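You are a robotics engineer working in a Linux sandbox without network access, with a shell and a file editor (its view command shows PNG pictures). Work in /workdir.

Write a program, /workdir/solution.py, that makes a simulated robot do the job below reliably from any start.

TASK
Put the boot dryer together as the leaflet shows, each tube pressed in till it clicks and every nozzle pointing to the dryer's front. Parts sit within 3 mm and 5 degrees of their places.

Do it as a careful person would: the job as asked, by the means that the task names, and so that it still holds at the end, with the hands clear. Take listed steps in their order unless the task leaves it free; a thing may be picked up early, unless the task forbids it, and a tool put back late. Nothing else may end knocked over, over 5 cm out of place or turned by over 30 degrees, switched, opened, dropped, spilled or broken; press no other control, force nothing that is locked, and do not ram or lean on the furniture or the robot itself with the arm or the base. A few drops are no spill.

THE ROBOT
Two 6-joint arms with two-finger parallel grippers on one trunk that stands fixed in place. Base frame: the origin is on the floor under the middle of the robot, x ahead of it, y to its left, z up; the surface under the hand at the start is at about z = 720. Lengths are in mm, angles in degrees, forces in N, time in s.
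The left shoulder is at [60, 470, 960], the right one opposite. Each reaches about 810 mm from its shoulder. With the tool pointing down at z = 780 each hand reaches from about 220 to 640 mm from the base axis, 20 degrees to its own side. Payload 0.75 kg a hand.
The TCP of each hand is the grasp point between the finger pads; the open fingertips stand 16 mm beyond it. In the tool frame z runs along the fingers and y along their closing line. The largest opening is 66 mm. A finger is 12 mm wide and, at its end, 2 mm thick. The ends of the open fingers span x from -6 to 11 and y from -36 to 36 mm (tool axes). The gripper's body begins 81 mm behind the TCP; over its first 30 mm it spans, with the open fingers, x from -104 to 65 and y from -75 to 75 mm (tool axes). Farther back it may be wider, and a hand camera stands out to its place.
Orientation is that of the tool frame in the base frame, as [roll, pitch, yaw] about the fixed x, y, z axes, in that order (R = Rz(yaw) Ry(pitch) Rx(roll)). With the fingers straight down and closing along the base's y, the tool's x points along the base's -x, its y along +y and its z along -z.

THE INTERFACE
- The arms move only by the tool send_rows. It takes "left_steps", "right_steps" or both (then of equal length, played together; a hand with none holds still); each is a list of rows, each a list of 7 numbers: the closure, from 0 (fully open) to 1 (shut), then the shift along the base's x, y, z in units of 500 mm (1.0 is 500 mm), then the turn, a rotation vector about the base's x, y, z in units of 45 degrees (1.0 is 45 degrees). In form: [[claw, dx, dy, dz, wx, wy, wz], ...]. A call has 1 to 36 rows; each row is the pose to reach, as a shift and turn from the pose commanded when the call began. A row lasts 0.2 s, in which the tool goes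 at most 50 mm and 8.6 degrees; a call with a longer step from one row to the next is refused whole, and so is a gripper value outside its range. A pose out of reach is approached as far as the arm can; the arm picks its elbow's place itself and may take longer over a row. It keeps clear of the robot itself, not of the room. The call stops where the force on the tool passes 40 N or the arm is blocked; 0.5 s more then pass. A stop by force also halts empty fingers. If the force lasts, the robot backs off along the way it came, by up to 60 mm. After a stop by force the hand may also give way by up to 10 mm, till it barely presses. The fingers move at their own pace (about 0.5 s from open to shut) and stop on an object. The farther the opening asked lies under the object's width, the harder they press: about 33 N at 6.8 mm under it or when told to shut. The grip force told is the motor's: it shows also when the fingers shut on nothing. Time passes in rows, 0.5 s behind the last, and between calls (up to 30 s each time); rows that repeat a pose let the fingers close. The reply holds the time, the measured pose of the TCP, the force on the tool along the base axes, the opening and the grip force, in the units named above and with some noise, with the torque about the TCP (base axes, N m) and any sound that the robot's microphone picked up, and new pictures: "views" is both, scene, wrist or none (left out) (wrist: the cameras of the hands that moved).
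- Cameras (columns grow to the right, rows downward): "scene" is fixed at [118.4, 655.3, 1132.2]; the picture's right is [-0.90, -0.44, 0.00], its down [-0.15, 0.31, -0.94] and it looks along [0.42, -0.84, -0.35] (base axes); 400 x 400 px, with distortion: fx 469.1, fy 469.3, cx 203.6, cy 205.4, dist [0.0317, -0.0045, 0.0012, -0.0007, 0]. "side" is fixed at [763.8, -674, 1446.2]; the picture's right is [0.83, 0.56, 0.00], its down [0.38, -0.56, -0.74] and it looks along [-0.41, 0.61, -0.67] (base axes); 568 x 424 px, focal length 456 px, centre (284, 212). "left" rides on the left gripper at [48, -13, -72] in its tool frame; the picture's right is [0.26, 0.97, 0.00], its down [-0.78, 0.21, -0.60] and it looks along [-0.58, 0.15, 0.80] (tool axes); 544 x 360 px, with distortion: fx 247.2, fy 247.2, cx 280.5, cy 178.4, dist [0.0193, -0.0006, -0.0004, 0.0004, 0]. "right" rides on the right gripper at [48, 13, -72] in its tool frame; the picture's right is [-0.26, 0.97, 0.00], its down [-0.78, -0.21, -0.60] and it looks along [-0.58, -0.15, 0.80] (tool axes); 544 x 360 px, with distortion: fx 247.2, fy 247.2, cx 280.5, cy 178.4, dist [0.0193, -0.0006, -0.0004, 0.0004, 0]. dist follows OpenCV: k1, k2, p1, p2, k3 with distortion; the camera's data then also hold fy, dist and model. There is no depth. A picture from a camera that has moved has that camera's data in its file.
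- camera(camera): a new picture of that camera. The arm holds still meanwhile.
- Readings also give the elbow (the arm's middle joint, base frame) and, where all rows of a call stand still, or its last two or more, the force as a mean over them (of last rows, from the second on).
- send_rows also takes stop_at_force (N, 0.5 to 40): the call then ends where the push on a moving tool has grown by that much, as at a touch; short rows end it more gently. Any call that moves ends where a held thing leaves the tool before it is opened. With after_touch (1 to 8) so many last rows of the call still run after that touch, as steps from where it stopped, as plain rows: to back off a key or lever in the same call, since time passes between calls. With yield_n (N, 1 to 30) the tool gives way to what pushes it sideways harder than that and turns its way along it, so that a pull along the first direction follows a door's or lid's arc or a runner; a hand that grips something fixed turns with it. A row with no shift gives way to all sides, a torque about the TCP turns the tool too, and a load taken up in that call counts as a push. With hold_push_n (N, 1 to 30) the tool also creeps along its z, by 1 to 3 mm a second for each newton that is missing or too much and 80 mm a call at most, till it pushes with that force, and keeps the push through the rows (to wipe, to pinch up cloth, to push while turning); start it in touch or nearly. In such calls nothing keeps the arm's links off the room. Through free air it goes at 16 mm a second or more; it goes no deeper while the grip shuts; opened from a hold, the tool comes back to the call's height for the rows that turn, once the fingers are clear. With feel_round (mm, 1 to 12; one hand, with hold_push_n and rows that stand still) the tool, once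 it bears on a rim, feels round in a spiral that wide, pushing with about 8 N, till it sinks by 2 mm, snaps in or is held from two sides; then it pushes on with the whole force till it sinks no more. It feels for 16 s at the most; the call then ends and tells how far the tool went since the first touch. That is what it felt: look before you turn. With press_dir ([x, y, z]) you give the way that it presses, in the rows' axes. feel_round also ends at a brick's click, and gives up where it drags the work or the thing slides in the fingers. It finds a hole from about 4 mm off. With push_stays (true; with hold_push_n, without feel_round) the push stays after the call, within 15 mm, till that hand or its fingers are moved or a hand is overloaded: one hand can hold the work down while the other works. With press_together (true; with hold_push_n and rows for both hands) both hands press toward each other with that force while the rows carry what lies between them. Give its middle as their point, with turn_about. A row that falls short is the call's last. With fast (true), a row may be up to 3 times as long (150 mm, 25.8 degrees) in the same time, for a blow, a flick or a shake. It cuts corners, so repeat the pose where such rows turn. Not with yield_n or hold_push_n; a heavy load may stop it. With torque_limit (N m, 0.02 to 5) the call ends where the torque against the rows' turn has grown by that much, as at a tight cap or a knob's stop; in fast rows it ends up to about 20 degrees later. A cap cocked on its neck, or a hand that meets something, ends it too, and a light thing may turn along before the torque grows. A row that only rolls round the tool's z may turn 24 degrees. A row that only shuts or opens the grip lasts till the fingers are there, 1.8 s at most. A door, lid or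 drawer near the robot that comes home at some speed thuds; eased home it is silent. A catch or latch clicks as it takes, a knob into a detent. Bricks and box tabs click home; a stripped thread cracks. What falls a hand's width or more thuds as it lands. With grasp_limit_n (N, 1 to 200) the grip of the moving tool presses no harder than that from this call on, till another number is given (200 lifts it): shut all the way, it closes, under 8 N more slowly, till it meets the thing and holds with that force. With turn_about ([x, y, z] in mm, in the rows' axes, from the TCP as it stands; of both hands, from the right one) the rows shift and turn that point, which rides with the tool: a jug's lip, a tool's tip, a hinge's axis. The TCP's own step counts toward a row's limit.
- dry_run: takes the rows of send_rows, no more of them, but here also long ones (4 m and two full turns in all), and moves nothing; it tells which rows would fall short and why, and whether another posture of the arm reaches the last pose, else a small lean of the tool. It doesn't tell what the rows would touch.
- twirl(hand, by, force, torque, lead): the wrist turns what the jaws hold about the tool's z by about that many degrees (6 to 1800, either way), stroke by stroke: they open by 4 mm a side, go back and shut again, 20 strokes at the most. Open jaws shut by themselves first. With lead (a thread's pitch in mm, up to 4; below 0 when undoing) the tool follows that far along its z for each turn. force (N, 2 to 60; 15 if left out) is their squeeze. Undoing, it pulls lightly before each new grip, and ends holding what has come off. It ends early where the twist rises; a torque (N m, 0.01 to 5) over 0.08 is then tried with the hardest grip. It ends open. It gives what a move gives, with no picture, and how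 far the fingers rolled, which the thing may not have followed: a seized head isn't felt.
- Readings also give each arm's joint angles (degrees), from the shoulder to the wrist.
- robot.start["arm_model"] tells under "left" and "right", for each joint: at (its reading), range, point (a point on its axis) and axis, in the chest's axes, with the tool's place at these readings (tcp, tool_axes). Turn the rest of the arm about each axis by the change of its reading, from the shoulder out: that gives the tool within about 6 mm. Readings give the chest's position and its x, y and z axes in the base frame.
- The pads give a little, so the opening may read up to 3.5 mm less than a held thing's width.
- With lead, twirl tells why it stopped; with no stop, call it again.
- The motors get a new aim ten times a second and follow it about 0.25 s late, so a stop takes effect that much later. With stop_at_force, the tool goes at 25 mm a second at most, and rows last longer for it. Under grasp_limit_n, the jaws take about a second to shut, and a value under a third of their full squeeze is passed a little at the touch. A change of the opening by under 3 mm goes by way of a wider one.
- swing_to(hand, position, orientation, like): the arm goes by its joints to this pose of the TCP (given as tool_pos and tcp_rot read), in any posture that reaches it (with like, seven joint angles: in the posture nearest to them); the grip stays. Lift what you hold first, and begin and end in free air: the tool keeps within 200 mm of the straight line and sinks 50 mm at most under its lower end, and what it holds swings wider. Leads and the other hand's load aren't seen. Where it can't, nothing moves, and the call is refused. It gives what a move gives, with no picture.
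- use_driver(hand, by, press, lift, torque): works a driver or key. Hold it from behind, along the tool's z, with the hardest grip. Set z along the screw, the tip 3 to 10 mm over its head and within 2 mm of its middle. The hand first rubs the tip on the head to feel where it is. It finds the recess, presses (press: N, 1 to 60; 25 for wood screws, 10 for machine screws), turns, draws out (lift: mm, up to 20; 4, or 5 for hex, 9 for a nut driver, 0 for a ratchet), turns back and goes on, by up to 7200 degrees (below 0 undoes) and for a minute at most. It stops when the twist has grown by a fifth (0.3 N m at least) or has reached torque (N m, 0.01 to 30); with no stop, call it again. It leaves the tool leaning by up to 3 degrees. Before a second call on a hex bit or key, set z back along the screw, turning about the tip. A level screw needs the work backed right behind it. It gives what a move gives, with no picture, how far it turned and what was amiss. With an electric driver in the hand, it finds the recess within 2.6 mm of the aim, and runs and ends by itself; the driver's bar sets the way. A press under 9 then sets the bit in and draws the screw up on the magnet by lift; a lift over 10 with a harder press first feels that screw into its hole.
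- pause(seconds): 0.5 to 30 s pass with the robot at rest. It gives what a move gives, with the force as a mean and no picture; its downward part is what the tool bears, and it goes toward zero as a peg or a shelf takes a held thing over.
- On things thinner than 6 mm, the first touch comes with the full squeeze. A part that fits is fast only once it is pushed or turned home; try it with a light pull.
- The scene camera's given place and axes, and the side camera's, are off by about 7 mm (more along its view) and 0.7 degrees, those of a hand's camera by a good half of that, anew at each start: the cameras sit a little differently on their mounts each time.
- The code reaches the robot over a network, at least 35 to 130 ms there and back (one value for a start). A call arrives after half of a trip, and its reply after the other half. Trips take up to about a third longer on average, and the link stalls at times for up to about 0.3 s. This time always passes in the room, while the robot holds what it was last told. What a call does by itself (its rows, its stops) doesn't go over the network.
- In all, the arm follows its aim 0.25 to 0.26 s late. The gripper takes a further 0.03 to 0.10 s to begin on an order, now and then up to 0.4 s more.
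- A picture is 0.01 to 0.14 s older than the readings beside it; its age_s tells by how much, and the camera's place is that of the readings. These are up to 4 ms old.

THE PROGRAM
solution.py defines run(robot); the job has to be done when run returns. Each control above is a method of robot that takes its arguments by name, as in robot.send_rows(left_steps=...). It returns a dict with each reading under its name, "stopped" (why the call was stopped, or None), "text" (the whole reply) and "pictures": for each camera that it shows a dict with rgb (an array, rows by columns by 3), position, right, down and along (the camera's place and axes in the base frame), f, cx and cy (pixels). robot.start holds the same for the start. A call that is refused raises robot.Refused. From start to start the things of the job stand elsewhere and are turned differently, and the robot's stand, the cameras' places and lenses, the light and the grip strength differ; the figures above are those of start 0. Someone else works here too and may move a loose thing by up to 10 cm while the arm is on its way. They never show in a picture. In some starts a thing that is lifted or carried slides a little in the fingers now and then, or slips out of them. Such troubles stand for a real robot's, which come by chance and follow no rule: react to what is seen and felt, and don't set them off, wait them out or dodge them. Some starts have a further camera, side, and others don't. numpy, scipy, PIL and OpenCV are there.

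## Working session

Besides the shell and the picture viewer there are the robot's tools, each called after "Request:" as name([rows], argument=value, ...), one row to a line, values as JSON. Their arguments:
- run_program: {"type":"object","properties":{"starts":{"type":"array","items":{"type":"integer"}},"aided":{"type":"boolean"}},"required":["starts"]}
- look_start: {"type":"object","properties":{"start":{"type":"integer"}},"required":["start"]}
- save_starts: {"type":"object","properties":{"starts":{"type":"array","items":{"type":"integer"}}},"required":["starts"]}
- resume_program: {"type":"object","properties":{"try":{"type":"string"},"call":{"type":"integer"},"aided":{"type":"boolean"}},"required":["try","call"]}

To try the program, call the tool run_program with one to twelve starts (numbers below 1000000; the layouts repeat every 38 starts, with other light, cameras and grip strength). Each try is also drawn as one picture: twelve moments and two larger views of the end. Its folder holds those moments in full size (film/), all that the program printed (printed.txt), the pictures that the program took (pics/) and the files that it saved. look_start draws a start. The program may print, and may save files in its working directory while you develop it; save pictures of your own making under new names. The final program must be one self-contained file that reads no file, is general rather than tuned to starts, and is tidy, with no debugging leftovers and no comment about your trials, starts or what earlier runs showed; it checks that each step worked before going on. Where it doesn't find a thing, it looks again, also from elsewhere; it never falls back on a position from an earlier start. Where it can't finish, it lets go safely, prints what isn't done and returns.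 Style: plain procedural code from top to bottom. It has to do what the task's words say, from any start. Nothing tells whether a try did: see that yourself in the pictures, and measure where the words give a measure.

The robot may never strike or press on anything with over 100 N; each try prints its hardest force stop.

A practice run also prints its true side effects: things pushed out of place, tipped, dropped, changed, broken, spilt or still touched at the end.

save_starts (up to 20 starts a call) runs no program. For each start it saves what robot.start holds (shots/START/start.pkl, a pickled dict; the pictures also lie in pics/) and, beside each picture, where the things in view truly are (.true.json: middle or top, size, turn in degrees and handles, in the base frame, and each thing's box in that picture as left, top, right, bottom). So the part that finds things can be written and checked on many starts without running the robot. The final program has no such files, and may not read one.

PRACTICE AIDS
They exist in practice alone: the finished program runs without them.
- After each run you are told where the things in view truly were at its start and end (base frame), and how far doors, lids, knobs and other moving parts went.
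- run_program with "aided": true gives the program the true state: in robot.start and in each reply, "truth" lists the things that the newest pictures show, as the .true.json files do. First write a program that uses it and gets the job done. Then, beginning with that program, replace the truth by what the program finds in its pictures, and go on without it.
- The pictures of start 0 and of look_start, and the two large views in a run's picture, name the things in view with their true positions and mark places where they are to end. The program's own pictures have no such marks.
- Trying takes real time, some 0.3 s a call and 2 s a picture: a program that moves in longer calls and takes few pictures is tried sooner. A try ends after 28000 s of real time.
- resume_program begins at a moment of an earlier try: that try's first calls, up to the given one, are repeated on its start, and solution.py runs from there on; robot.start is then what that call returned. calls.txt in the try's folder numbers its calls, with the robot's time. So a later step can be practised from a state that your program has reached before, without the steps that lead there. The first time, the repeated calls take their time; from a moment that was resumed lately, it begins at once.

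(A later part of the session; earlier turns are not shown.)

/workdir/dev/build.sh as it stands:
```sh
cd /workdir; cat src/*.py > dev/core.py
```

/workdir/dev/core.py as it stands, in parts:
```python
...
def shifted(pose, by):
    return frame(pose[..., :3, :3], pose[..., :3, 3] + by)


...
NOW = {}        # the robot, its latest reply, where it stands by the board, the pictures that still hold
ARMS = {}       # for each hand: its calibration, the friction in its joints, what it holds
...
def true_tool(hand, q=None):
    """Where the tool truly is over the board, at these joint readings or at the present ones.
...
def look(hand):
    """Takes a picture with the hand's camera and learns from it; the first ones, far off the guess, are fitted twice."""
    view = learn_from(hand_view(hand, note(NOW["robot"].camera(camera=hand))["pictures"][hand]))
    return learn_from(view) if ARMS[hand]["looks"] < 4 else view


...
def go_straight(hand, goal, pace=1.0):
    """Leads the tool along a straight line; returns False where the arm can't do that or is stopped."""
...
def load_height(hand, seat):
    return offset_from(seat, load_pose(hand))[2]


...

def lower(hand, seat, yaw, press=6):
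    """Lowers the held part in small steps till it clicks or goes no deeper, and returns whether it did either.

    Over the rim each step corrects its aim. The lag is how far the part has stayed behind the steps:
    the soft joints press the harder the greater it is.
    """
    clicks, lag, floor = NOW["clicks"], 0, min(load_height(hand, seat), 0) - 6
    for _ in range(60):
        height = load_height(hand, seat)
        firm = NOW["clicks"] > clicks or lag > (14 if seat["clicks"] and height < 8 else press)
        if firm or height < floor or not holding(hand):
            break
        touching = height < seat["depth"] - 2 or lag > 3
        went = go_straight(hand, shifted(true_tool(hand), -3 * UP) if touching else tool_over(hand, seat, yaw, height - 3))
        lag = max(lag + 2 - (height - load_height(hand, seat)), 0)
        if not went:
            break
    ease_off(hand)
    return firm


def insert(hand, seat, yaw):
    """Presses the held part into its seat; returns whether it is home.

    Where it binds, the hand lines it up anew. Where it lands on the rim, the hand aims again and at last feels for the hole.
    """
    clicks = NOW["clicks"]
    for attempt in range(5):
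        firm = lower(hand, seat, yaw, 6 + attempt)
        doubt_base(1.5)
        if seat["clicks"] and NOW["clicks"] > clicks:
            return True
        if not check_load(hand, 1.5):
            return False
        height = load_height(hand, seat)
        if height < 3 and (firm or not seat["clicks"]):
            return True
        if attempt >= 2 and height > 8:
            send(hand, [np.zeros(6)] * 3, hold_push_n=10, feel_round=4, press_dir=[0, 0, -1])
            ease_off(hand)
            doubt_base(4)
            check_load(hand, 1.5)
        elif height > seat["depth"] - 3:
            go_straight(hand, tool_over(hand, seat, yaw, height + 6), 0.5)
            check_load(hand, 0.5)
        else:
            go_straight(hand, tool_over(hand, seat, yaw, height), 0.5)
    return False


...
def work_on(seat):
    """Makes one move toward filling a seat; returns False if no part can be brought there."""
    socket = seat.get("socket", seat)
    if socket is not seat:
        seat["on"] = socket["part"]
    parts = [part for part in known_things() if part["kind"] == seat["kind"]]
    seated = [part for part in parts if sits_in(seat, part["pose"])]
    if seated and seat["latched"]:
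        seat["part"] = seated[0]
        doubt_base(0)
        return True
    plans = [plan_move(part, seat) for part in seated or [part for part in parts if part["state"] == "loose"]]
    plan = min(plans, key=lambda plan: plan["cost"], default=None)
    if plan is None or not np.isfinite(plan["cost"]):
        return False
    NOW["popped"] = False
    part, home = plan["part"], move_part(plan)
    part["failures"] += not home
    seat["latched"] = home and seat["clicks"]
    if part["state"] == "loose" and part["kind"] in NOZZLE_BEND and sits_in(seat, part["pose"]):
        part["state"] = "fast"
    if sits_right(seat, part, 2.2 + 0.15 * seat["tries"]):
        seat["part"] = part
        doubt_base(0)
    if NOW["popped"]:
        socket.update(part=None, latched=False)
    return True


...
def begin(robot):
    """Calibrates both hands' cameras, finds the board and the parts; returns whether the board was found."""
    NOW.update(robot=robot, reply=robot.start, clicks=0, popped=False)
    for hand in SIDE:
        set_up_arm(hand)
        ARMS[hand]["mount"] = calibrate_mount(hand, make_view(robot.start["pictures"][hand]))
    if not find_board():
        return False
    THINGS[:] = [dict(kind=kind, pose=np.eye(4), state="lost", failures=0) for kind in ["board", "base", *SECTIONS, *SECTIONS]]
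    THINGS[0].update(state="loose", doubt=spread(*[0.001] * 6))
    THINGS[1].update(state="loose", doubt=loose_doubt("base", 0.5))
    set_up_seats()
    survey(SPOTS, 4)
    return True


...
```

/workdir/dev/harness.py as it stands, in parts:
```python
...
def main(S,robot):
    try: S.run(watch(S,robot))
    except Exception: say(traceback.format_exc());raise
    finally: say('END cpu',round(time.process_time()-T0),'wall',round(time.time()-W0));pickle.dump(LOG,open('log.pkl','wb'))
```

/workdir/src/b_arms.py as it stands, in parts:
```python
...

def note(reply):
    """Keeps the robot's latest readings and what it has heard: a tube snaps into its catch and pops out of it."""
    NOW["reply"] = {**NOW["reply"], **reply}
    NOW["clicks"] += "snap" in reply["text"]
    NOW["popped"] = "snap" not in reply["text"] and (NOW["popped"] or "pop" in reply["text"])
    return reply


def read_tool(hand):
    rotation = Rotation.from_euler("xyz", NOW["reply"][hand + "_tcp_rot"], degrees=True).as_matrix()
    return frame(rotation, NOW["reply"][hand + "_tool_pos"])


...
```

```bash
cd /workdir; for d in runs/033_*; do echo "== $d"; cat $d/printed.txt; grep -n "TEST\|snap\|pop\|> work_on\|FAILED\|> survey\|END" $d/dbg.txt | cut -c1-170; done
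```

```text
== runs/033_start116
2:> survey 4 cpu 2
30:> work_on seat[41.7 -75.2 57.9] cpu 6
69:    #48 mv r 71.7 2 [462.5 -160.5 845.1] F [-3.3 -1.6 6.3] w 35.6 q [  23   30  107   78   40 -116]  !! ['heard: snap']
77:TEST lost long
80:> survey 2 cpu 10
92:> work_on seat[42.0 -75.6 57.9] cpu 11
94:> work_on seat[41.7 74.4 58.0] cpu 11
133:    #93 mv l 138.3 2 [473.0 6.3 835.3] F [-8.0 10.7 9.2] w 34.8 q [ 59  45  86 -96  37 118]  !! ['heard: snap']
144:> work_on seat? cpu 14
198:TEST pulled False 4.07
204:> work_on seat? cpu 20
260:> work_on seat[-40.1 -45.8 58.2] cpu 24
299:    #220 mv l 290.5 2 [388.5 -113.9 829.4] F [-3.3 3.7 8.4] w 34.6 q [ 69  55  60 -53  40  73]  !! ['heard: snap']
309:TEST lost short
312:> survey 2 cpu 27
326:> work_on seat[-39.8 -45.5 57.9] cpu 28
328:> work_on seat[-40.1 44.5 58.0] cpu 28
369:    #271 mv l 358.9 2 [387.7 -23.5 830.9] F [-3.8 6.4 6.5] w 35.8 q [ 68  43  83 -68  42  98]  !! ['heard: snap']
380:> work_on seat? cpu 31
437:TEST pulled False 4.16
443:> work_on seat? cpu 35
519:END cpu 41 wall 744
== runs/033_start119
2:> survey 4 cpu 2
30:> work_on seat[41.7 -75.0 57.9] cpu 6
70:    #49 mv l 75.1 2 [417.5 -50.0 833.3] F [-10.9 9.9 8.5] w 36.2 q [  40   56   63   73   59 -110]  !! ['heard: snap']
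80:TEST lost long
83:> survey 2 cpu 11
95:> work_on seat[41.6 -75.1 58.3] cpu 12
97:> work_on seat[41.5 74.9 58.3] cpu 12
136:    #95 mv l 145.2 2 [412.2 94.9 889.1] F [4.2 -2.3 10.8] w 35.5 q [ 39  36  73  22  73 -98]  !! ['heard: snap']
148:> work_on seat? cpu 16
205:> work_on seat[41.8 74.8 198.3] cpu 24
264:TEST pulled False 7.08
270:> work_on seat? cpu 29
332:> work_on seat[-40.3 -45.1 58.0] cpu 34
371:    #277 mv l 389.0 2 [329.9 -19.0 829.9] F [-4.9 7.0 10.2] w 35.1 q [ 74  38  95 -75  39 110]  !! ['heard: snap']
381:TEST lost short
384:> survey 2 cpu 39
396:> work_on seat[-40.1 -44.9 58.1] cpu 40
398:> work_on seat[-40.2 45.1 58.2] cpu 40
436:    #323 mv l 454.8 2 [328.9 69.2 843.3] F [-2.4 3.8 9.2] w 35.3 q [ 71  32  97 -50  56 110]  !! ['heard: snap']
448:> work_on seat? cpu 42
504:TEST pulled False 4.49
510:> work_on seat? cpu 47
585:> work_on seat[41.3 75.2 198.5] cpu 52
649:END cpu 56 wall 996
== runs/033_start127
2:> survey 4 cpu 2
30:> work_on seat[41.8 -75.0 57.9] cpu 6
69:    #48 mv l 73.5 2 [452.1 -57.9 819.9] F [-8.8 9.6 7.7] w 34.9 q [  42   55   66   74   42 -103]  !! ['heard: snap']
79:TEST lost long
82:> survey 2 cpu 10
94:> work_on seat[42.0 -75.0 58.1] cpu 12
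96:> work_on seat[42.0 75.0 58.2] cpu 12
135:    #95 mv l 145.9 2 [455.3 93.7 834.2] F [-1.2 1.8 7.2] w 34.8 q [  28   48   71   50   70 -111]  !! ['heard: snap']
147:> work_on seat? cpu 15
208:TEST pulled False 4.0
214:> work_on seat[42.4 75.4 198.5] cpu 23
263:> work_on seat? cpu 27
318:> work_on seat[-39.7 -45.7 58.3] cpu 31
357:    #265 mv l 374.3 2 [368.3 -39.5 831.5] F [-3.2 5.4 8.5] w 34.9 q [ 71  44  84 -72  42 106]  !! ['heard: snap']
366:TEST lost short
369:> survey 2 cpu 36
382:> work_on seat[-39.9 -45.2 58.3] cpu 37
384:> work_on seat[-39.9 44.8 58.4] cpu 37
423:    #312 mv l 448.1 2 [370.0 48.9 832.6] F [-4.5 5.3 8.7] w 35.9 q [ 69  34 102 -79  43 120]  !! ['heard: snap']
435:> work_on seat? cpu 40
494:TEST pulled False 4.81
500:> work_on seat? cpu 45
578:END cpu 50 wall 929
== runs/033_start129
2:> survey 4 cpu 2
30:> work_on seat[41.7 -75.0 57.9] cpu 7
72:    #51 mv l 77.1 2 [517.5 -51.7 836.0] F [-10.9 11.6 10.4] w 35.9 q [ 38  59  58  79  39 -96]  !! ['heard: snap']
84:TEST lost long
87:> survey 2 cpu 10
99:> work_on seat[41.7 -75.0 58.1] cpu 12
101:> work_on seat[41.4 75.0 58.1] cpu 12
139:    #99 mv l 144.3 2 [515.3 104.6 844.9] F [-0.4 0.0 5.9] w 35.1 q [ 53  47  73 -59  59 107]  !! ['heard: snap']
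150:> work_on seat? cpu 16
215:TEST pulled False 3.59
221:> work_on seat? cpu 22
278:> work_on seat[42.0 -74.7 198.3] cpu 27
327:> work_on seat[-40.1 -45.2 58.3] cpu 29
367:    #274 mv l 359.4 2 [439.8 -15.9 830.8] F [-5.6 9.8 8.3] w 34.9 q [ 64  47  75 -64  43  99]  !! ['heard: snap']
377:TEST lost short
380:> survey 2 cpu 35
393:> work_on seat[-40.2 -45.2 58.2] cpu 36
395:> work_on seat[-40.9 44.8 58.2] cpu 36
435:    #321 mv l 430.3 2 [438.2 74.6 832.4] F [-1.4 1.1 7.9] w 35.5 q [ 60  36  97 -76  41 116]  !! ['heard: snap']
446:> work_on seat? cpu 40
531:TEST pulled False 5.73
537:> work_on seat? cpu 45
626:END cpu 50 wall 940
```

```bash
cd /workdir; sed -n 172,204p runs/033_start116/dbg.txt | cut -c1-220; echo; sed -n 245,270p runs/033_start119/dbg.txt | cut -c1-220; echo; sed -n 186,200p runs/013_start18/dbg.txt | cut -c1-220
```

```text
   #122 look r  [-0.1 0.0 -0.0 -0.0 -0.0 0.0] ba:0.75/122(-0,-1,0 y-0.0) lo:0.66/78(-0,-1,-1) or*:0.80/127(1,-1,-1 y-0.2) lo:0.89/44
 < hover right seat[41.4 74.5 198.4] 0 = True [-0.4 -0.0 27.8] 
    #123 mv r 185.4 2 [455.0 -2.0 997.5] F [2.5 3.3 3.0] w 35.2 q [ 60  39  52 -35  70  69]  
    #124 mv r 186.3 2 [455.4 -1.7 997.1] F [-0.6 -1.3 2.5] w 35.2 q [ 60  39  52 -35  70  69]  
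    #125 mv r 187.3 2 [456.0 -1.4 993.7] F [-4.0 -5.2 1.5] w 35.2 q [ 60  40  52 -35  69  69]  
    #126 mv r 188.3 2 [456.7 0.3 992.9] F [3.7 8.8 2.8] w 35.2 q [ 60  40  52 -35  69  70]  
    #127 mv r 189.2 2 [456.9 -1.2 989.9] F [8.7 15.5 2.8] w 35.2 q [ 60  40  52 -36  69  70]  
    #128 mv r 190.2 2 [456.2 -1.3 987.4] F [5.6 9.8 0.1] w 35.2 q [ 60  40  53 -36  68  70]  
    #129 mv r 191.2 2 [456.5 -1.6 982.0] F [6.1 7.5 -2.1] w 35.2 q [ 60  40  54 -36  67  70]  
    #130 mv r 192.1 2 [456.6 -1.8 977.4] F [8.6 16.5 2.2] w 35.2 q [ 60  40  55 -36  66  71]  
    #131 mv r 193.1 2 [456.3 -1.8 973.2] F [-2.0 -5.0 -2.5] w 35.2 q [ 60  40  56 -36  66  72]  
    #132 mv r 194.1 2 [456.4 -1.8 973.1] F [0.4 0.2 1.1] w 35.3 q [ 60  40  56 -36  66  72]  
    #133 mv r 195.1 2 [456.5 -1.5 971.5] F [5.6 10.9 7.2] w 35.4 q [ 60  40  56 -37  65  72]  
    #134 mv r 196.0 2 [456.6 -1.3 971.5] F [6.1 10.4 9.9] w 35.4 q [ 60  39  56 -37  65  72]  
    #135 mv r 197.0 2 [456.6 -1.2 971.4] F [4.5 9.5 11.9] w 35.4 q [ 60  39  56 -37  65  72]  
    #136 mv r 198.0 2 [456.5 -1.3 971.3] F [5.2 10.6 8.3] w 35.3 q [ 60  39  57 -37  65  72]  
    #137 mv r 198.9 2 [456.4 -1.7 971.3] F [-3.3 -5.5 2.0] w 35.3 q [ 60  39  57 -37  65  72]  
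 < lower right seat[41.9 74.3 198.3] 0 6 = True [0.8 -0.3 -0.8] 
   #138 look r  [0.0 0.0 0.0 -0.0 -0.0 0.0] ba:0.85/115(-0,-1,0 y0.0) lo:0.85/67(-0,-1,-1) or*:0.84/85(0,-0,-1 y-0.7) lo:0.84/48
 < insert right seat[41.9 74.3 198.3] 0 = True [0.6 -0.2 -0.4] 
> turn_to right seat[41.8 74.2 198.1] 0 cpu 20
 < turn_to right seat[41.8 74.2 198.1] 0 = None [0.6 -0.2 -0.4] 
> let_go right seat[41.8 74.2 198.1] cpu 20
    #139 mv r 200.1 2 [456.2 -2.1 972.2] F [-2.7 -8.6 -4.8] w 35.1 q [ 60  39  56 -36  65  72]  
    #140 mv r 201.1 2 [456.1 -2.2 973.6] F [-1.3 -5.2 -4.7] w 35.1 q [ 60  39  56 -36  66  72]  
    #141 mv r 202.1 2 [456.2 -1.8 975.8] F [7.5 12.8 0.7] w 35.1 q [ 60  39  56 -36  66  72]  
TEST pulled False 4.07
    #142 mv r 203.4 3 [456.0 -2.9 975.9] F [-0.2 0.2 -3.3] w 66.0 q [ 60  39  56 -36  66  72]  
    #143 mv r 205.4 7 [416.3 -1.1 1021.8] F [4.4 6.5 -2.9] w 66.0 q [ 64  34  55 -36  73  71]  
   #144 look r  [-0.4 -0.1 0.2 0.1 -0.1 -0.0] ba:0.79/526(-0,-1,0 y-0.2) lo:0.82/46 or:0.77/373(1,-0,-1 y-0.2) lo:0.82/107(-0,-1,-1)
 < sits_right seat[42.3 74.4 197.8] orange@[42.6 74.3 197.5] 2.35 = True  [0.3 -0.0 -0.3] yaw -1.1 lean 0.2
 < work_on seat? = True  
> work_on seat? cpu 20

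    #181 mv l 266.4 2 [410.0 95.6 967.2] F [7.1 -9.7 11.1] w 35.5 q [  47   33   60    1   87 -135]  
    #182 mv l 267.4 2 [409.9 95.7 967.2] F [7.0 -8.2 12.7] w 35.5 q [  47   32   61    1   86 -135]  
    #183 mv l 268.3 2 [410.0 95.7 967.3] F [5.6 -6.3 15.8] w 35.5 q [  47   32   61    1   86 -135]  
    #184 mv l 269.3 2 [410.0 95.7 967.3] F [0.5 -0.2 9.8] w 35.5 q [  47   32   61    1   86 -135]  
    #185 mv l 270.3 2 [409.7 95.9 967.3] F [-5.4 5.6 2.5] w 35.5 q [  47   32   61    1   86 -135]  
 < lower left seat[41.3 74.7 198.7] 0 6 = True [-0.0 0.2 -0.0] 
   #186 look l  [0.2 0.1 -0.0 0.0 0.1 0.1] bo:0.84/97 ba:0.82/408(-0,0,0 y0.1) lo:0.93/92(-1,0,-0) sh:0.76/50 or*:0.94/111(-1,-1,-0 y0.4 t1/1) te:0.84/79(-1,0,-0 y-0.4) lo:0.84/97(-0,0,-0) sh:0.59/45 or:0.66/31
 < insert left seat[41.3 74.7 198.7] 0 = True [-0.2 -0.2 -0.1] 
> turn_to left seat[41.2 75.0 198.7] 0 cpu 29
 < turn_to left seat[41.2 75.0 198.7] 0 = None [-0.2 -0.2 -0.1] 
> let_go left seat[41.2 75.0 198.7] cpu 29
    #187 mv l 271.7 2 [409.8 95.7 967.3] F [0.9 -0.1 0.8] w 35.5 q [  47   33   60    1   87 -135]  
    #188 mv l 272.6 2 [409.7 95.7 967.3] F [-6.5 7.6 -3.9] w 35.5 q [  47   33   60    1   87 -135]  
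    #189 mv l 273.6 2 [409.7 95.8 968.7] F [-7.1 8.2 -5.1] w 35.5 q [  47   33   60    1   88 -135]  
    #190 mv l 274.6 2 [409.7 95.9 970.9] F [-7.4 8.6 -5.7] w 35.5 q [  47   33   59    1   88 -135]  
    #191 mv l 275.6 2 [409.7 95.7 970.6] F [11.6 -11.9 3.4] w 35.5 q [  47   33   59    1   88 -135]  
    #192 mv l 276.6 2 [409.7 95.7 970.6] F [3.3 -3.8 -3.8] w 35.5 q [  47   33   59    1   88 -135]  
    #193 mv l 277.5 2 [409.5 95.8 970.9] F [2.6 -2.6 -5.9] w 35.5 q [  47   33   59    1   88 -135]  
    #194 mv l 278.5 2 [409.5 95.8 974.5] F [-1.5 1.9 -6.3] w 35.5 q [  47   33   59    1   89 -135]  
TEST pulled False 7.08
    #195 mv l 280.3 3 [409.4 96.0 974.7] F [-3.3 4.0 -2.4] w 65.5 q [  47   33   59    1   89 -135]  
    #196 mv l 282.3 7 [410.9 93.7 1040.9] F [-13.8 14.6 -8.3] w 65.5 q [  47   36   41    1  104 -135]  
   #197 look l  [0.2 0.2 0.1 -0.0 0.0 0.0] bo:0.82/181 ba:0.73/589(-0,0,0 y0.0) lo:0.82/56 sh:0.80/37 or:0.56/164(-1,0,-1 y-4.0) te:0.82/65(-1,0,-0 y-0.3) lo:0.87/124(-0,-0,-0) sh:0.69/73(-0,-0,0) or:0.73/50
 < sits_right seat[41.0 74.7 198.7] orange@[41.0 74.5 198.2] 2.50 = True  [-0.0 -0.3 -0.5] yaw 1.0 lean 0.1
 < work_on seat[41.8 74.8 198.3] = True  
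> work_on seat? cpu 29

   #138 look l  [-0.1 0.0 0.1 -0.0 0.0 0.0] lo:0.85/28 or:0.86/234(0,-1,-1 y0.1) lo:0.79/86(-0,-0,-1)
    #139 mv l 273.5 3 [491.5 0.2 983.0] F [-6.0 11.1 2.3] w 65.7 q [ 60  35  78 -84  45 106]  
   #140 look l  [0.1 0.0 -0.1 0.0 0.0 0.0] lo:0.82/54 or:0.83/271(0,-1,-1 y-0.0) lo:0.80/47
    #141 mv l 275.4 4 [521.7 -5.4 970.5] F [-7.7 11.5 1.1] w 65.7 q [ 58  41  71 -84  43 104]  
   #142 look l  [-0.1 0.0 -0.2 0.1 0.0 0.0] lo:0.88/65(0,-1,-1) or:0.86/326(0,-1,-1 y-0.1)
    #143 mv l 277.2 4 [551.6 -11.3 960.2] F [-10.8 11.8 1.9] w 65.7 q [ 55  46  64 -82  42 100]  
   #144 look l  [0.4 0.1 -0.1 0.0 0.0 0.0] lo:0.87/81(0,-1,-1) or:0.86/216(-0,-1,-1 y-0.1)
    #145 mv l 279.1 3 [551.8 -12.4 960.3] F [-3.0 2.4 3.4] w 35.5 q [ 55  46  63 -83  41 101]  
   #146 look l  [-0.1 0.0 0.0 -0.0 0.0 -0.0] lo:0.83/43 or*:0.80/176(-2,-1,-2 y0.2 t1/0)
    #147 mv l 282.2 9 [553.7 -12.5 994.0] F [2.4 -2.2 -7.1] w 35.5 q [ 55  44  60 -76  42  92]  !! ['heard: pop']
   #148 look l UNSURE [0.0 0.0 0.0 0.0 0.0 0.0] lo:0.06/142(-2,0,-33 t0/1) or*:0.65/243(-2,-0,-2 y-2.0)
   #148 look l UNSURE [0.0 0.0 0.0 0.0 0.0 0.0] lo:0.06/142(-2,0,-33 t0/1) or*:0.65/241(-2,-0,-2 y-2.3)
> set_down plan(0.4 left orange@[42.4 -75.4 198.2] h29 t70 rel30) cpu 93
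 < choose_seat left plan(0.4 left orange@[42.4 -75.4 198.2] h29 t70 rel30) = [seat[41.9 74.7 198.1] 0]  
 < choose_seat left plan(0.4 left orange@[42.4 -75.4 198.2] h29 t70 rel30) = [seat[41.9 74.7 198.1] 0]  
```

```bash
cd /workdir; cat > dev/latch_stub.py <<'E'
import sys;sys.path.insert(0,'/workdir/dev')
import core,harness,numpy as np
done=set()
lg=core.let_go
def let_go(hand,seat=None):
    part=core.ARMS[hand]['holds']
    if seat and part['kind'] not in done:
        done.add(part['kind'])
        for k in range(16):
            core.go_straight(hand,core.shifted(core.true_tool(hand),2*core.UP))
            if core.NOW['popped'] or core.load_height(hand,seat)>11: break
        harness.say('TEST pulled',part['kind'],core.NOW['popped'],core.load_height(hand,seat))
        core.look(hand)
    lg(hand,seat)
core.let_go=let_go
def run(robot): harness.main(core,robot)
E
cp dev/latch_stub.py solution.py
```

```text
(no output)
```

Request:
run_program(starts=[116,119,127,129], aided=true)

```text
start 116: the program ran to its end; ended at 654 s after 522 calls; force stops 0; side effects: none; picture: runs/034_start116/film.png
truly, at the start (base frame, mm): orange nozzle middle [461.0, -305.0, 781.0], turned -55.0 degrees; orange nozzle middle [352.0, -415.0, 781.0], turned -30.0 degrees; teal nozzle middle [470.0, -394.0, 774.0], turned -140.0 degrees; teal nozzle middle [353.0, -292.0, 774.0], turned -115.0 degrees; long dryer tube middle [475.0, 240.0, 809.0], turned -90.0 degrees; long dryer tube middle [360.0, 135.0, 809.0], turned -90.0 degrees; short dryer tube middle [475.0, 135.0, 777.0], turned -90.0 degrees; short dryer tube middle [360.0, 240.0, 777.0], turned -90.0 degrees; boot dryer base middle [420.0, -80.0, 769.0], turned -90.0 degrees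; boot dryer work board middle [390.0, -80.0, 735.0], turned -90.0 degrees; leaflet middle [687.0, -119.0, 853.0], turned -92.0 degrees
truly, at the end (base frame, mm): orange nozzle middle [441.0, -155.0, 978.0], turned -91.0 degrees; orange nozzle middle [444.0, -5.0, 978.0], turned -91.0 degrees; teal nozzle middle [371.0, -33.0, 905.0], turned -92.0 degrees; teal nozzle middle [368.0, -123.0, 905.0], turned -91.0 degrees; long dryer tube middle [461.0, -5.0, 869.0], turned -1.0 degrees; long dryer tube middle [457.0, -155.0, 869.0], turned -41.0 degrees; short dryer tube middle [378.0, -33.0, 836.0], turned -107.0 degrees; short dryer tube middle [376.0, -123.0, 836.0], turned -163.0 degrees

start 119: the program ran to its end; ended at 695 s after 565 calls; force stops 1, the hardest at 40 N; side effects: none; picture: runs/034_start119/film.png
truly, at the start (base frame, mm): orange nozzle middle [411.0, -205.0, 781.0], turned -55.0 degrees; orange nozzle middle [302.0, -315.0, 781.0], turned -30.0 degrees; teal nozzle middle [420.0, -294.0, 774.0], turned -140.0 degrees; teal nozzle middle [303.0, -192.0, 774.0], turned -115.0 degrees; long dryer tube middle [425.0, 340.0, 809.0], turned -90.0 degrees; long dryer tube middle [310.0, 235.0, 809.0], turned -90.0 degrees; short dryer tube middle [425.0, 235.0, 777.0], turned -90.0 degrees; short dryer tube middle [310.0, 340.0, 777.0], turned -90.0 degrees; boot dryer base middle [370.0, 20.0, 769.0], turned -90.0 degrees; boot dryer work board middle [340.0, 20.0, 735.0], turned -90.0 degrees
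truly, at the end (base frame, mm): orange nozzle middle [391.0, -53.0, 978.0], turned -90.0 degrees; orange nozzle middle [395.0, 97.0, 978.0], turned -90.0 degrees; teal nozzle middle [321.0, 69.0, 905.0], turned -91.0 degrees; teal nozzle middle [319.0, -20.0, 905.0], turned -91.0 degrees; long dryer tube middle [408.0, -53.0, 869.0], turned -91.0 degrees; long dryer tube middle [412.0, 97.0, 869.0], turned 88.0 degrees; short dryer tube middle [326.0, -21.0, 836.0], turned -5.0 degrees; short dryer tube middle [329.0, 69.0, 836.0], turned -153.0 degrees

start 127: the program ran to its end; ended at 621 s after 487 calls; force stops 1, the hardest at 40 N; side effects: none; picture: runs/034_start127/film.png
truly, at the start (base frame, mm): orange nozzle middle [461.0, -205.0, 781.0], turned -55.0 degrees; orange nozzle middle [352.0, -315.0, 781.0], turned -30.0 degrees; teal nozzle middle [470.0, -294.0, 774.0], turned -140.0 degrees; teal nozzle middle [353.0, -192.0, 774.0], turned -115.0 degrees; long dryer tube middle [475.0, 340.0, 809.0], turned -90.0 degrees; long dryer tube middle [360.0, 235.0, 809.0], turned -90.0 degrees; short dryer tube middle [475.0, 235.0, 777.0], turned -90.0 degrees; short dryer tube middle [360.0, 340.0, 777.0], turned -90.0 degrees; boot dryer base middle [420.0, 20.0, 769.0], turned -90.0 degrees; boot dryer work board middle [390.0, 20.0, 735.0], turned -90.0 degrees; leaflet middle [683.0, 31.0, 853.0], turned -94.0 degrees
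truly, at the end (base frame, mm): orange nozzle middle [440.0, -52.0, 978.0], turned -92.0 degrees; orange nozzle middle [444.0, 98.0, 978.0], turned -92.0 degrees; teal nozzle middle [368.0, -20.0, 905.0], turned -91.0 degrees; teal nozzle middle [370.0, 70.0, 905.0], turned -91.0 degrees; long dryer tube middle [457.0, -53.0, 869.0], turned -73.0 degrees; long dryer tube middle [460.0, 97.0, 869.0], turned 108.0 degrees; short dryer tube middle [375.0, -21.0, 836.0], turned -2.0 degrees; short dryer tube middle [378.0, 69.0, 836.0], turned 21.0 degrees

start 129: the program ran to its end; ended at 689 s after 555 calls; force stops 1, the hardest at 40 N; side effects: none; picture: runs/034_start129/film.png
truly, at the start (base frame, mm): orange nozzle middle [511.0, -204.0, 781.0], turned -55.0 degrees; orange nozzle middle [402.0, -314.0, 781.0], turned -30.0 degrees; teal nozzle middle [520.0, -294.0, 774.0], turned -140.0 degrees; teal nozzle middle [403.0, -192.0, 774.0], turned -115.0 degrees; long dryer tube middle [525.0, 340.0, 809.0], turned -90.0 degrees; long dryer tube middle [410.0, 235.0, 809.0], turned -90.0 degrees; short dryer tube middle [525.0, 235.0, 777.0], turned -90.0 degrees; short dryer tube middle [410.0, 340.0, 777.0], turned -90.0 degrees; boot dryer base middle [470.0, 20.0, 769.0], turned -90.0 degrees; boot dryer work board middle [440.0, 20.0, 735.0], turned -90.0 degrees
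truly, at the end (base frame, mm): orange nozzle middle [491.0, -53.0, 978.0], turned -91.0 degrees; orange nozzle middle [494.0, 97.0, 978.0], turned -91.0 degrees; teal nozzle middle [419.0, -21.0, 905.0], turned -90.0 degrees; teal nozzle middle [420.0, 69.0, 905.0], turned -91.0 degrees; long dryer tube middle [508.0, -53.0, 869.0], turned -85.0 degrees; long dryer tube middle [510.0, 97.0, 869.0], turned -90.0 degrees; short dryer tube middle [428.0, 69.0, 836.0], turned -32.0 degrees; short dryer tube middle [426.0, -21.0, 836.0], turned -2.0 degrees
```

```bash
cd /workdir; for d in runs/034_*; do echo "== $d"; cat $d/printed.txt; grep -n "TEST\|snap\|pop\|> work_on\|FAILED\|> survey\|END\|stopped" $d/dbg.txt | cut -c1-200; done
```

```text
== runs/034_start116
2:> survey 4 cpu 2
30:> work_on seat[41.7 -74.9 57.8] cpu 7
70:    #49 mv r 73.7 2 [462.4 -160.9 847.6] F [-3.4 -3.1 9.1] w 36.1 q [  23   29  107   79   40 -116]  !! ['heard: snap']
81:    #57 mv r 81.5 2 [461.4 -161.2 857.6] F [3.1 1.5 -8.4] w 36.3 q [  23   28  107   75   40 -112]  !! ['heard: pop']
82:TEST pulled long True 10.05
89:> work_on seat[41.0 -75.9 58.0] cpu 11
102:    #73 mv r 96.3 2 [462.5 -159.6 831.4] F [-8.1 -4.8 9.3] w 35.8 q [  18   45   86   66   72 -125]  !! ['heard: snap']
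114:> work_on seat[41.5 74.4 58.0] cpu 12
154:    #114 mv l 155.8 2 [473.4 5.2 833.8] F [-10.1 13.2 11.3] w 34.9 q [ 59  45  87 -99  36 119]  !! ['heard: snap']
166:> work_on seat? cpu 16
243:TEST pulled orange False 11.23
251:> work_on seat[41.7 73.8 197.9] cpu 26
294:> work_on seat? cpu 28
353:> work_on seat[-41.4 -45.7 58.0] cpu 31
392:    #294 mv l 377.6 2 [388.1 -114.2 829.0] F [-1.3 2.8 6.7] w 34.9 q [ 69  54  61 -55  38  74]  !! ['heard: snap']
408:    #307 mv l 390.1 2 [384.2 -112.5 839.0] F [1.0 -3.1 -9.6] w 34.9 q [ 70  53  60 -51  41  70]  !! ['heard: pop']
409:TEST pulled short True 10.28
416:> work_on seat[-44.4 -43.2 57.8] cpu 35
428:    #322 mv l 404.8 2 [384.7 -112.1 830.3] F [-7.3 17.0 8.6] w 34.7 q [ 70  54  61 -54  40  75]  !! ['heard: snap']
441:> work_on seat[-42.2 46.7 57.9] cpu 36
480:    #363 mv l 447.4 2 [386.8 -21.3 830.8] F [-2.0 2.5 7.5] w 35.7 q [ 68  42  85 -68  41  99]  !! ['heard: snap']
491:> work_on seat? cpu 39
554:TEST pulled teal False 12.98
561:> work_on seat? cpu 44
640:> work_on seat[-42.0 47.1 132.9] cpu 49
706:END cpu 54 wall 1005
== runs/034_start119
2:> survey 4 cpu 2
30:> work_on seat[41.7 -75.1 57.9] cpu 7
69:    #48 mv l 74.5 2 [417.5 -50.6 832.3] F [-7.6 8.1 6.2] w 35.6 q [  40   58   59   70   62 -108]  !! ['heard: snap']
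86:    #62 mv l 88.2 2 [415.4 -50.0 832.8] F [-5.6 3.3 -0.6] w 35.6 q [  40   58   59   69   62 -107]  !! ['stops so far: 1, the hardest at 40 N', 'stopped in row 2 (left hand): the force on the tool 
87: !! FAILED go_straight left [41.3 -72.9 101.2]y68t120
92:TEST pulled long False 0.42
99:> work_on seat[41.0 75.3 58.2] cpu 11
139:    #104 mv l 141.7 2 [410.6 94.5 889.2] F [2.0 -0.5 8.3] w 35.3 q [ 39  36  72  23  73 -98]  !! ['heard: snap', 'stops so far: 1, the hardest at 40 N']
150:> work_on seat? cpu 15
211:> work_on seat[41.4 75.4 198.2] cpu 22
268:TEST pulled orange False 11.08
275:> work_on seat? cpu 28
333:> work_on seat[-41.5 -43.9 57.9] cpu 32
372:    #285 mv l 384.3 2 [327.3 -16.6 826.9] F [-2.7 3.7 9.8] w 35.4 q [ 74  37  96 -77  38 112]  !! ['heard: snap', 'stops so far: 1, the hardest at 40 N']
384:    #294 mv l 393.2 2 [324.0 -15.3 836.1] F [0.3 -2.4 -8.1] w 35.3 q [ 74  36  96 -73  38 107]  !! ['heard: pop', 'stops so far: 1, the hardest at 40 N']
385:TEST pulled short True 9.12
392:> work_on seat[-44.4 -42.1 57.7] cpu 37
402:    #307 mv l 407.1 3 [324.8 -17.4 830.1] F [-4.3 9.9 4.3] w 35.9 q [ 77  45  80 -59  59 109]  !! ['heard: snap', 'stops so far: 1, the hardest at 40 N']
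421:    #324 mv l 423.4 5 [331.0 -16.4 820.8] F [5.4 -16.9 -3.2] w 33.8 q [ 76  44  85 -65  52 112]  !! ['heard: pop', 'stops so far: 1, the hardest at 40 N']
424:    #327 mv l 426.3 2 [331.8 -16.9 820.3] F [-0.2 1.9 8.2] w 33.8 q [ 76  44  85 -66  52 112]  !! ['heard: snap', 'stops so far: 1, the hardest at 40 N']
436:> work_on seat[-41.9 47.6 57.9] cpu 39
474:    #366 mv l 469.3 2 [328.9 73.1 843.1] F [-0.9 -1.7 7.5] w 35.0 q [ 71  31  98 -50  55 109]  !! ['heard: snap', 'stops so far: 1, the hardest at 40 N']
485:> work_on seat? cpu 41
563:TEST pulled teal False 11.79
570:> work_on seat? cpu 48
627:> work_on seat[-44.2 -41.5 133.0] cpu 53
677:> work_on seat[-44.6 -41.3 133.0] cpu 57
741:END cpu 62 wall 1109
== runs/034_start127
2:> survey 4 cpu 2
30:> work_on seat[41.8 -75.0 57.9] cpu 7
70:    #49 mv l 75.0 2 [452.2 -55.7 819.5] F [-7.9 10.0 6.4] w 35.2 q [  42   55   67   74   42 -102]  !! ['heard: snap']
87:    #63 mv l 88.8 2 [449.0 -54.5 820.2] F [2.5 -2.6 -1.5] w 34.9 q [  42   54   67   72   42 -101]  !! ['stops so far: 1, the hardest at 40 N', 'stopped in row 2 (left hand): the force on the tool 
88: !! FAILED go_straight left [39.2 -70.0 102.7]y90t121
94:TEST pulled long False 0.2
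101:> work_on seat[40.3 76.3 58.0] cpu 11
140:    #106 mv l 143.7 2 [454.5 95.8 833.5] F [-4.4 3.7 6.7] w 35.0 q [  28   50   67   48   74 -112]  !! ['heard: snap', 'stops so far: 1, the hardest at 40 N']
152:> work_on seat? cpu 14
214:TEST pulled orange False 12.66
221:> work_on seat[40.6 76.4 198.4] cpu 20
268:> work_on seat? cpu 23
325:> work_on seat[39.3 -73.9 198.3] cpu 28
370:> work_on seat[-42.1 -43.4 58.3] cpu 29
410:    #314 mv l 406.9 2 [363.1 -36.1 831.9] F [-2.0 1.0 9.2] w 34.9 q [ 71  42  87 -75  39 108]  !! ['heard: snap', 'stops so far: 1, the hardest at 40 N']
421:    #322 mv l 414.6 2 [362.2 -34.9 837.2] F [0.6 -7.4 -7.2] w 34.9 q [ 71  41  87 -71  40 104]  !! ['heard: pop', 'stops so far: 1, the hardest at 40 N']
422:TEST pulled short True 5.07
429:> work_on seat[-44.9 -41.1 58.5] cpu 35
442:    #338 mv l 430.4 2 [367.1 -35.4 834.8] F [-6.1 17.2 8.3] w 34.8 q [ 74  53  64 -59  66 108]  !! ['heard: snap', 'stops so far: 1, the hardest at 40 N']
454:> work_on seat[-42.2 48.6 58.3] cpu 37
493:    #378 mv l 482.8 2 [365.2 53.5 831.7] F [-2.6 1.6 7.2] w 36.1 q [ 69  33 104 -81  42 122]  !! ['heard: snap', 'stops so far: 1, the hardest at 40 N']
504:> work_on seat? cpu 40
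564:TEST pulled teal False 12.36
571:> work_on seat? cpu 45
646:END cpu 51 wall 978
== runs/034_start129
2:> survey 4 cpu 2
30:> work_on seat[41.7 -74.9 57.9] cpu 7
69:    #48 mv l 75.1 2 [517.4 -51.9 833.7] F [-15.8 15.8 11.3] w 35.6 q [ 39  59  58  79  39 -96]  !! ['heard: snap']
85:    #61 mv l 87.7 2 [513.7 -50.2 833.9] F [3.3 -3.2 -1.6] w 35.6 q [ 39  58  59  76  38 -94]  !! ['stops so far: 1, the hardest at 40 N', 'stopped in row 2 (left hand): the force on the tool passed
86: !! FAILED go_straight left [38.9 -71.5 99.8]y99t120
94:TEST pulled long False 0.18
101:> work_on seat[39.4 77.1 58.0] cpu 11
140:    #106 mv l 137.2 2 [513.6 106.3 844.6] F [-9.0 8.3 8.5] w 35.2 q [ 53  47  73 -58  60 109]  !! ['heard: snap', 'stops so far: 1, the hardest at 40 N']
152:> work_on seat? cpu 14
235:TEST pulled orange False 11.73
243:> work_on seat[39.3 76.9 198.3] cpu 20
291:> work_on seat? cpu 23
350:> work_on seat[38.6 -72.9 198.0] cpu 29
400:> work_on seat[-42.9 -42.4 58.3] cpu 31
442:    #340 mv l 426.6 2 [435.6 -12.7 831.2] F [-6.3 8.3 12.2] w 35.0 q [ 64  46  77 -65  42  99]  !! ['heard: snap', 'stops so far: 1, the hardest at 40 N']
456:    #351 mv l 437.1 2 [433.9 -12.0 840.9] F [1.1 -3.8 -8.3] w 35.0 q [ 64  45  77 -62  43  95]  !! ['heard: pop', 'stops so far: 1, the hardest at 40 N']
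457:TEST pulled short True 10.14
464:> work_on seat[-44.7 -41.3 58.1] cpu 37
476:    #366 mv l 451.0 2 [430.3 -11.8 830.5] F [-9.8 15.2 10.3] w 35.8 q [ 66  51  67 -58  56 101]  !! ['heard: snap', 'stops so far: 1, the hardest at 40 N']
488:> work_on seat[-43.1 48.6 58.2] cpu 38
527:    #406 mv l 500.5 2 [435.4 78.7 831.7] F [-1.1 3.1 6.1] w 35.4 q [ 60  36  98 -77  40 117]  !! ['heard: snap', 'stops so far: 1, the hardest at 40 N']
538:> work_on seat? cpu 41
599:TEST pulled teal False 11.63
606:> work_on seat[-42.9 49.1 133.1] cpu 46
653:> work_on seat? cpu 50
731:END cpu 55 wall 1095
```

```bash
cd /workdir; python3 - <<'E'
p='src/b_arms.py';s=open(p).read()
old=s[s.index('def note(reply):'):s.index('def read_tool(hand):')]
new='''def note(reply):
    """Keeps the robot's latest readings and the last sound of a catch: a tube snaps into it and pops out of it."""
    NOW["reply"] = {**NOW["reply"], **reply}
    if "snap" in reply["text"] or "pop" in reply["text"]:
        NOW["heard"] = max(("snap", "pop"), key=reply["text"].rfind)
    return reply


'''
s=s.replace(old,new);open(p,'w').write(s)
p='src/h_job.py';s=open(p).read()
def rep(a,b):
    global s
    assert s.count(a)==1,a
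    s=s.replace(a,b)
rep('''def lower(hand, seat, yaw, press=6):''','''def has_clicked(seat):
    return seat["clicks"] and NOW["heard"] == "snap"


def lower(hand, seat, yaw, press=6):''')
rep('''    clicks, lag, floor = NOW["clicks"], 0, min(''','''    lag, floor = 0, min(''')
rep('''firm = NOW["clicks"] > clicks or lag''','''firm = has_clicked(seat) or lag''')
rep('''    clicks = NOW["clicks"]
    for attempt in range(5):''','''    for attempt in range(5):''')
rep('''if seat["clicks"] and NOW["clicks"] > clicks:''','''if has_clicked(seat):''')
rep('''NOW["popped"] = False
''','''NOW["heard"] = None
''')
rep('''if NOW["popped"]:''','''if NOW["heard"] == "pop":''')
rep(''', clicks=0, popped=False)''',''', heard=None)''')
open(p,'w').write(s)
E
sh dev/build.sh; grep -n 'NOW\["clicks"\]\|popped\|heard' dev/core.py; python3 -m pyflakes dev/core.py 2>&1 | head; python3 -c "
import sys;sys.path.insert(0,'dev');import core"
echo; grep -h "< insert" runs/01[789]*/dbg.txt runs/020*/dbg.txt | grep -E "seat\[-(39|40|41)\.[0-9] -?4[456]\.[0-9] 5[78]" | wc -l; grep -l "> set_down plan.*orange" runs/020*/dbg.txt | wc -l
python3 - <<'E'
import glob,re
n=0
for f in sorted(glob.glob('/workdir/runs/0[12]*/dbg.txt')):
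    kind=None;snaps=0
    for l in open(f):
        m=re.match(r'> set_down plan\(\S+ \S+ (\w+)@',l)
        if m: kind=m.group(1)
        m=re.match(r' < insert \w+ seat\[\s*(\S+) (\S+) (\S+)\]',l)
        if m and kind in('orange','teal') and 50<float(m.group(3))<65: n+=1;print(f.split('/')[3],kind,m.groups())
print(n)
E
```

```text
290:        NOW["heard"] = max(("snap", "pop"), key=reply["text"].rfind)
1521:    return seat["clicks"] and NOW["heard"] == "snap"
1667:    NOW["heard"] = None
1676:    if NOW["heard"] == "pop":
1705:    NOW.update(robot=robot, reply=robot.start, heard=None)
python3.13: No module named pyflakes

66
12
016_start18 orange ('-39.6', '-45.9', '57.7')
016_start18 orange ('-39.5', '-45.0', '57.8')
017_start62 orange ('-40.2', '-44.9', '58.2')
017_start73 orange ('-39.9', '-45.3', '57.8')
018_start43 orange ('-39.8', '-45.6', '58.0')
018_start69 orange ('-39.8', '-46.2', '58.0')
020_start69 orange ('-39.9', '-45.9', '58.1')
7
```

```bash
cd /workdir; cp dev/core.py solution.py; cp dev/core.py dev/final_v9.py; rm -rf src_v9; cp -r src src_v9; grep -n "open(\|pickle\|harness\|truth\|import " solution.py
```

```text
9:import cv2
10:import numpy as np
11:from numpy.linalg import inv, norm
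12:from scipy.linalg import block_diag
13:from scipy.spatial.transform import Rotation
```

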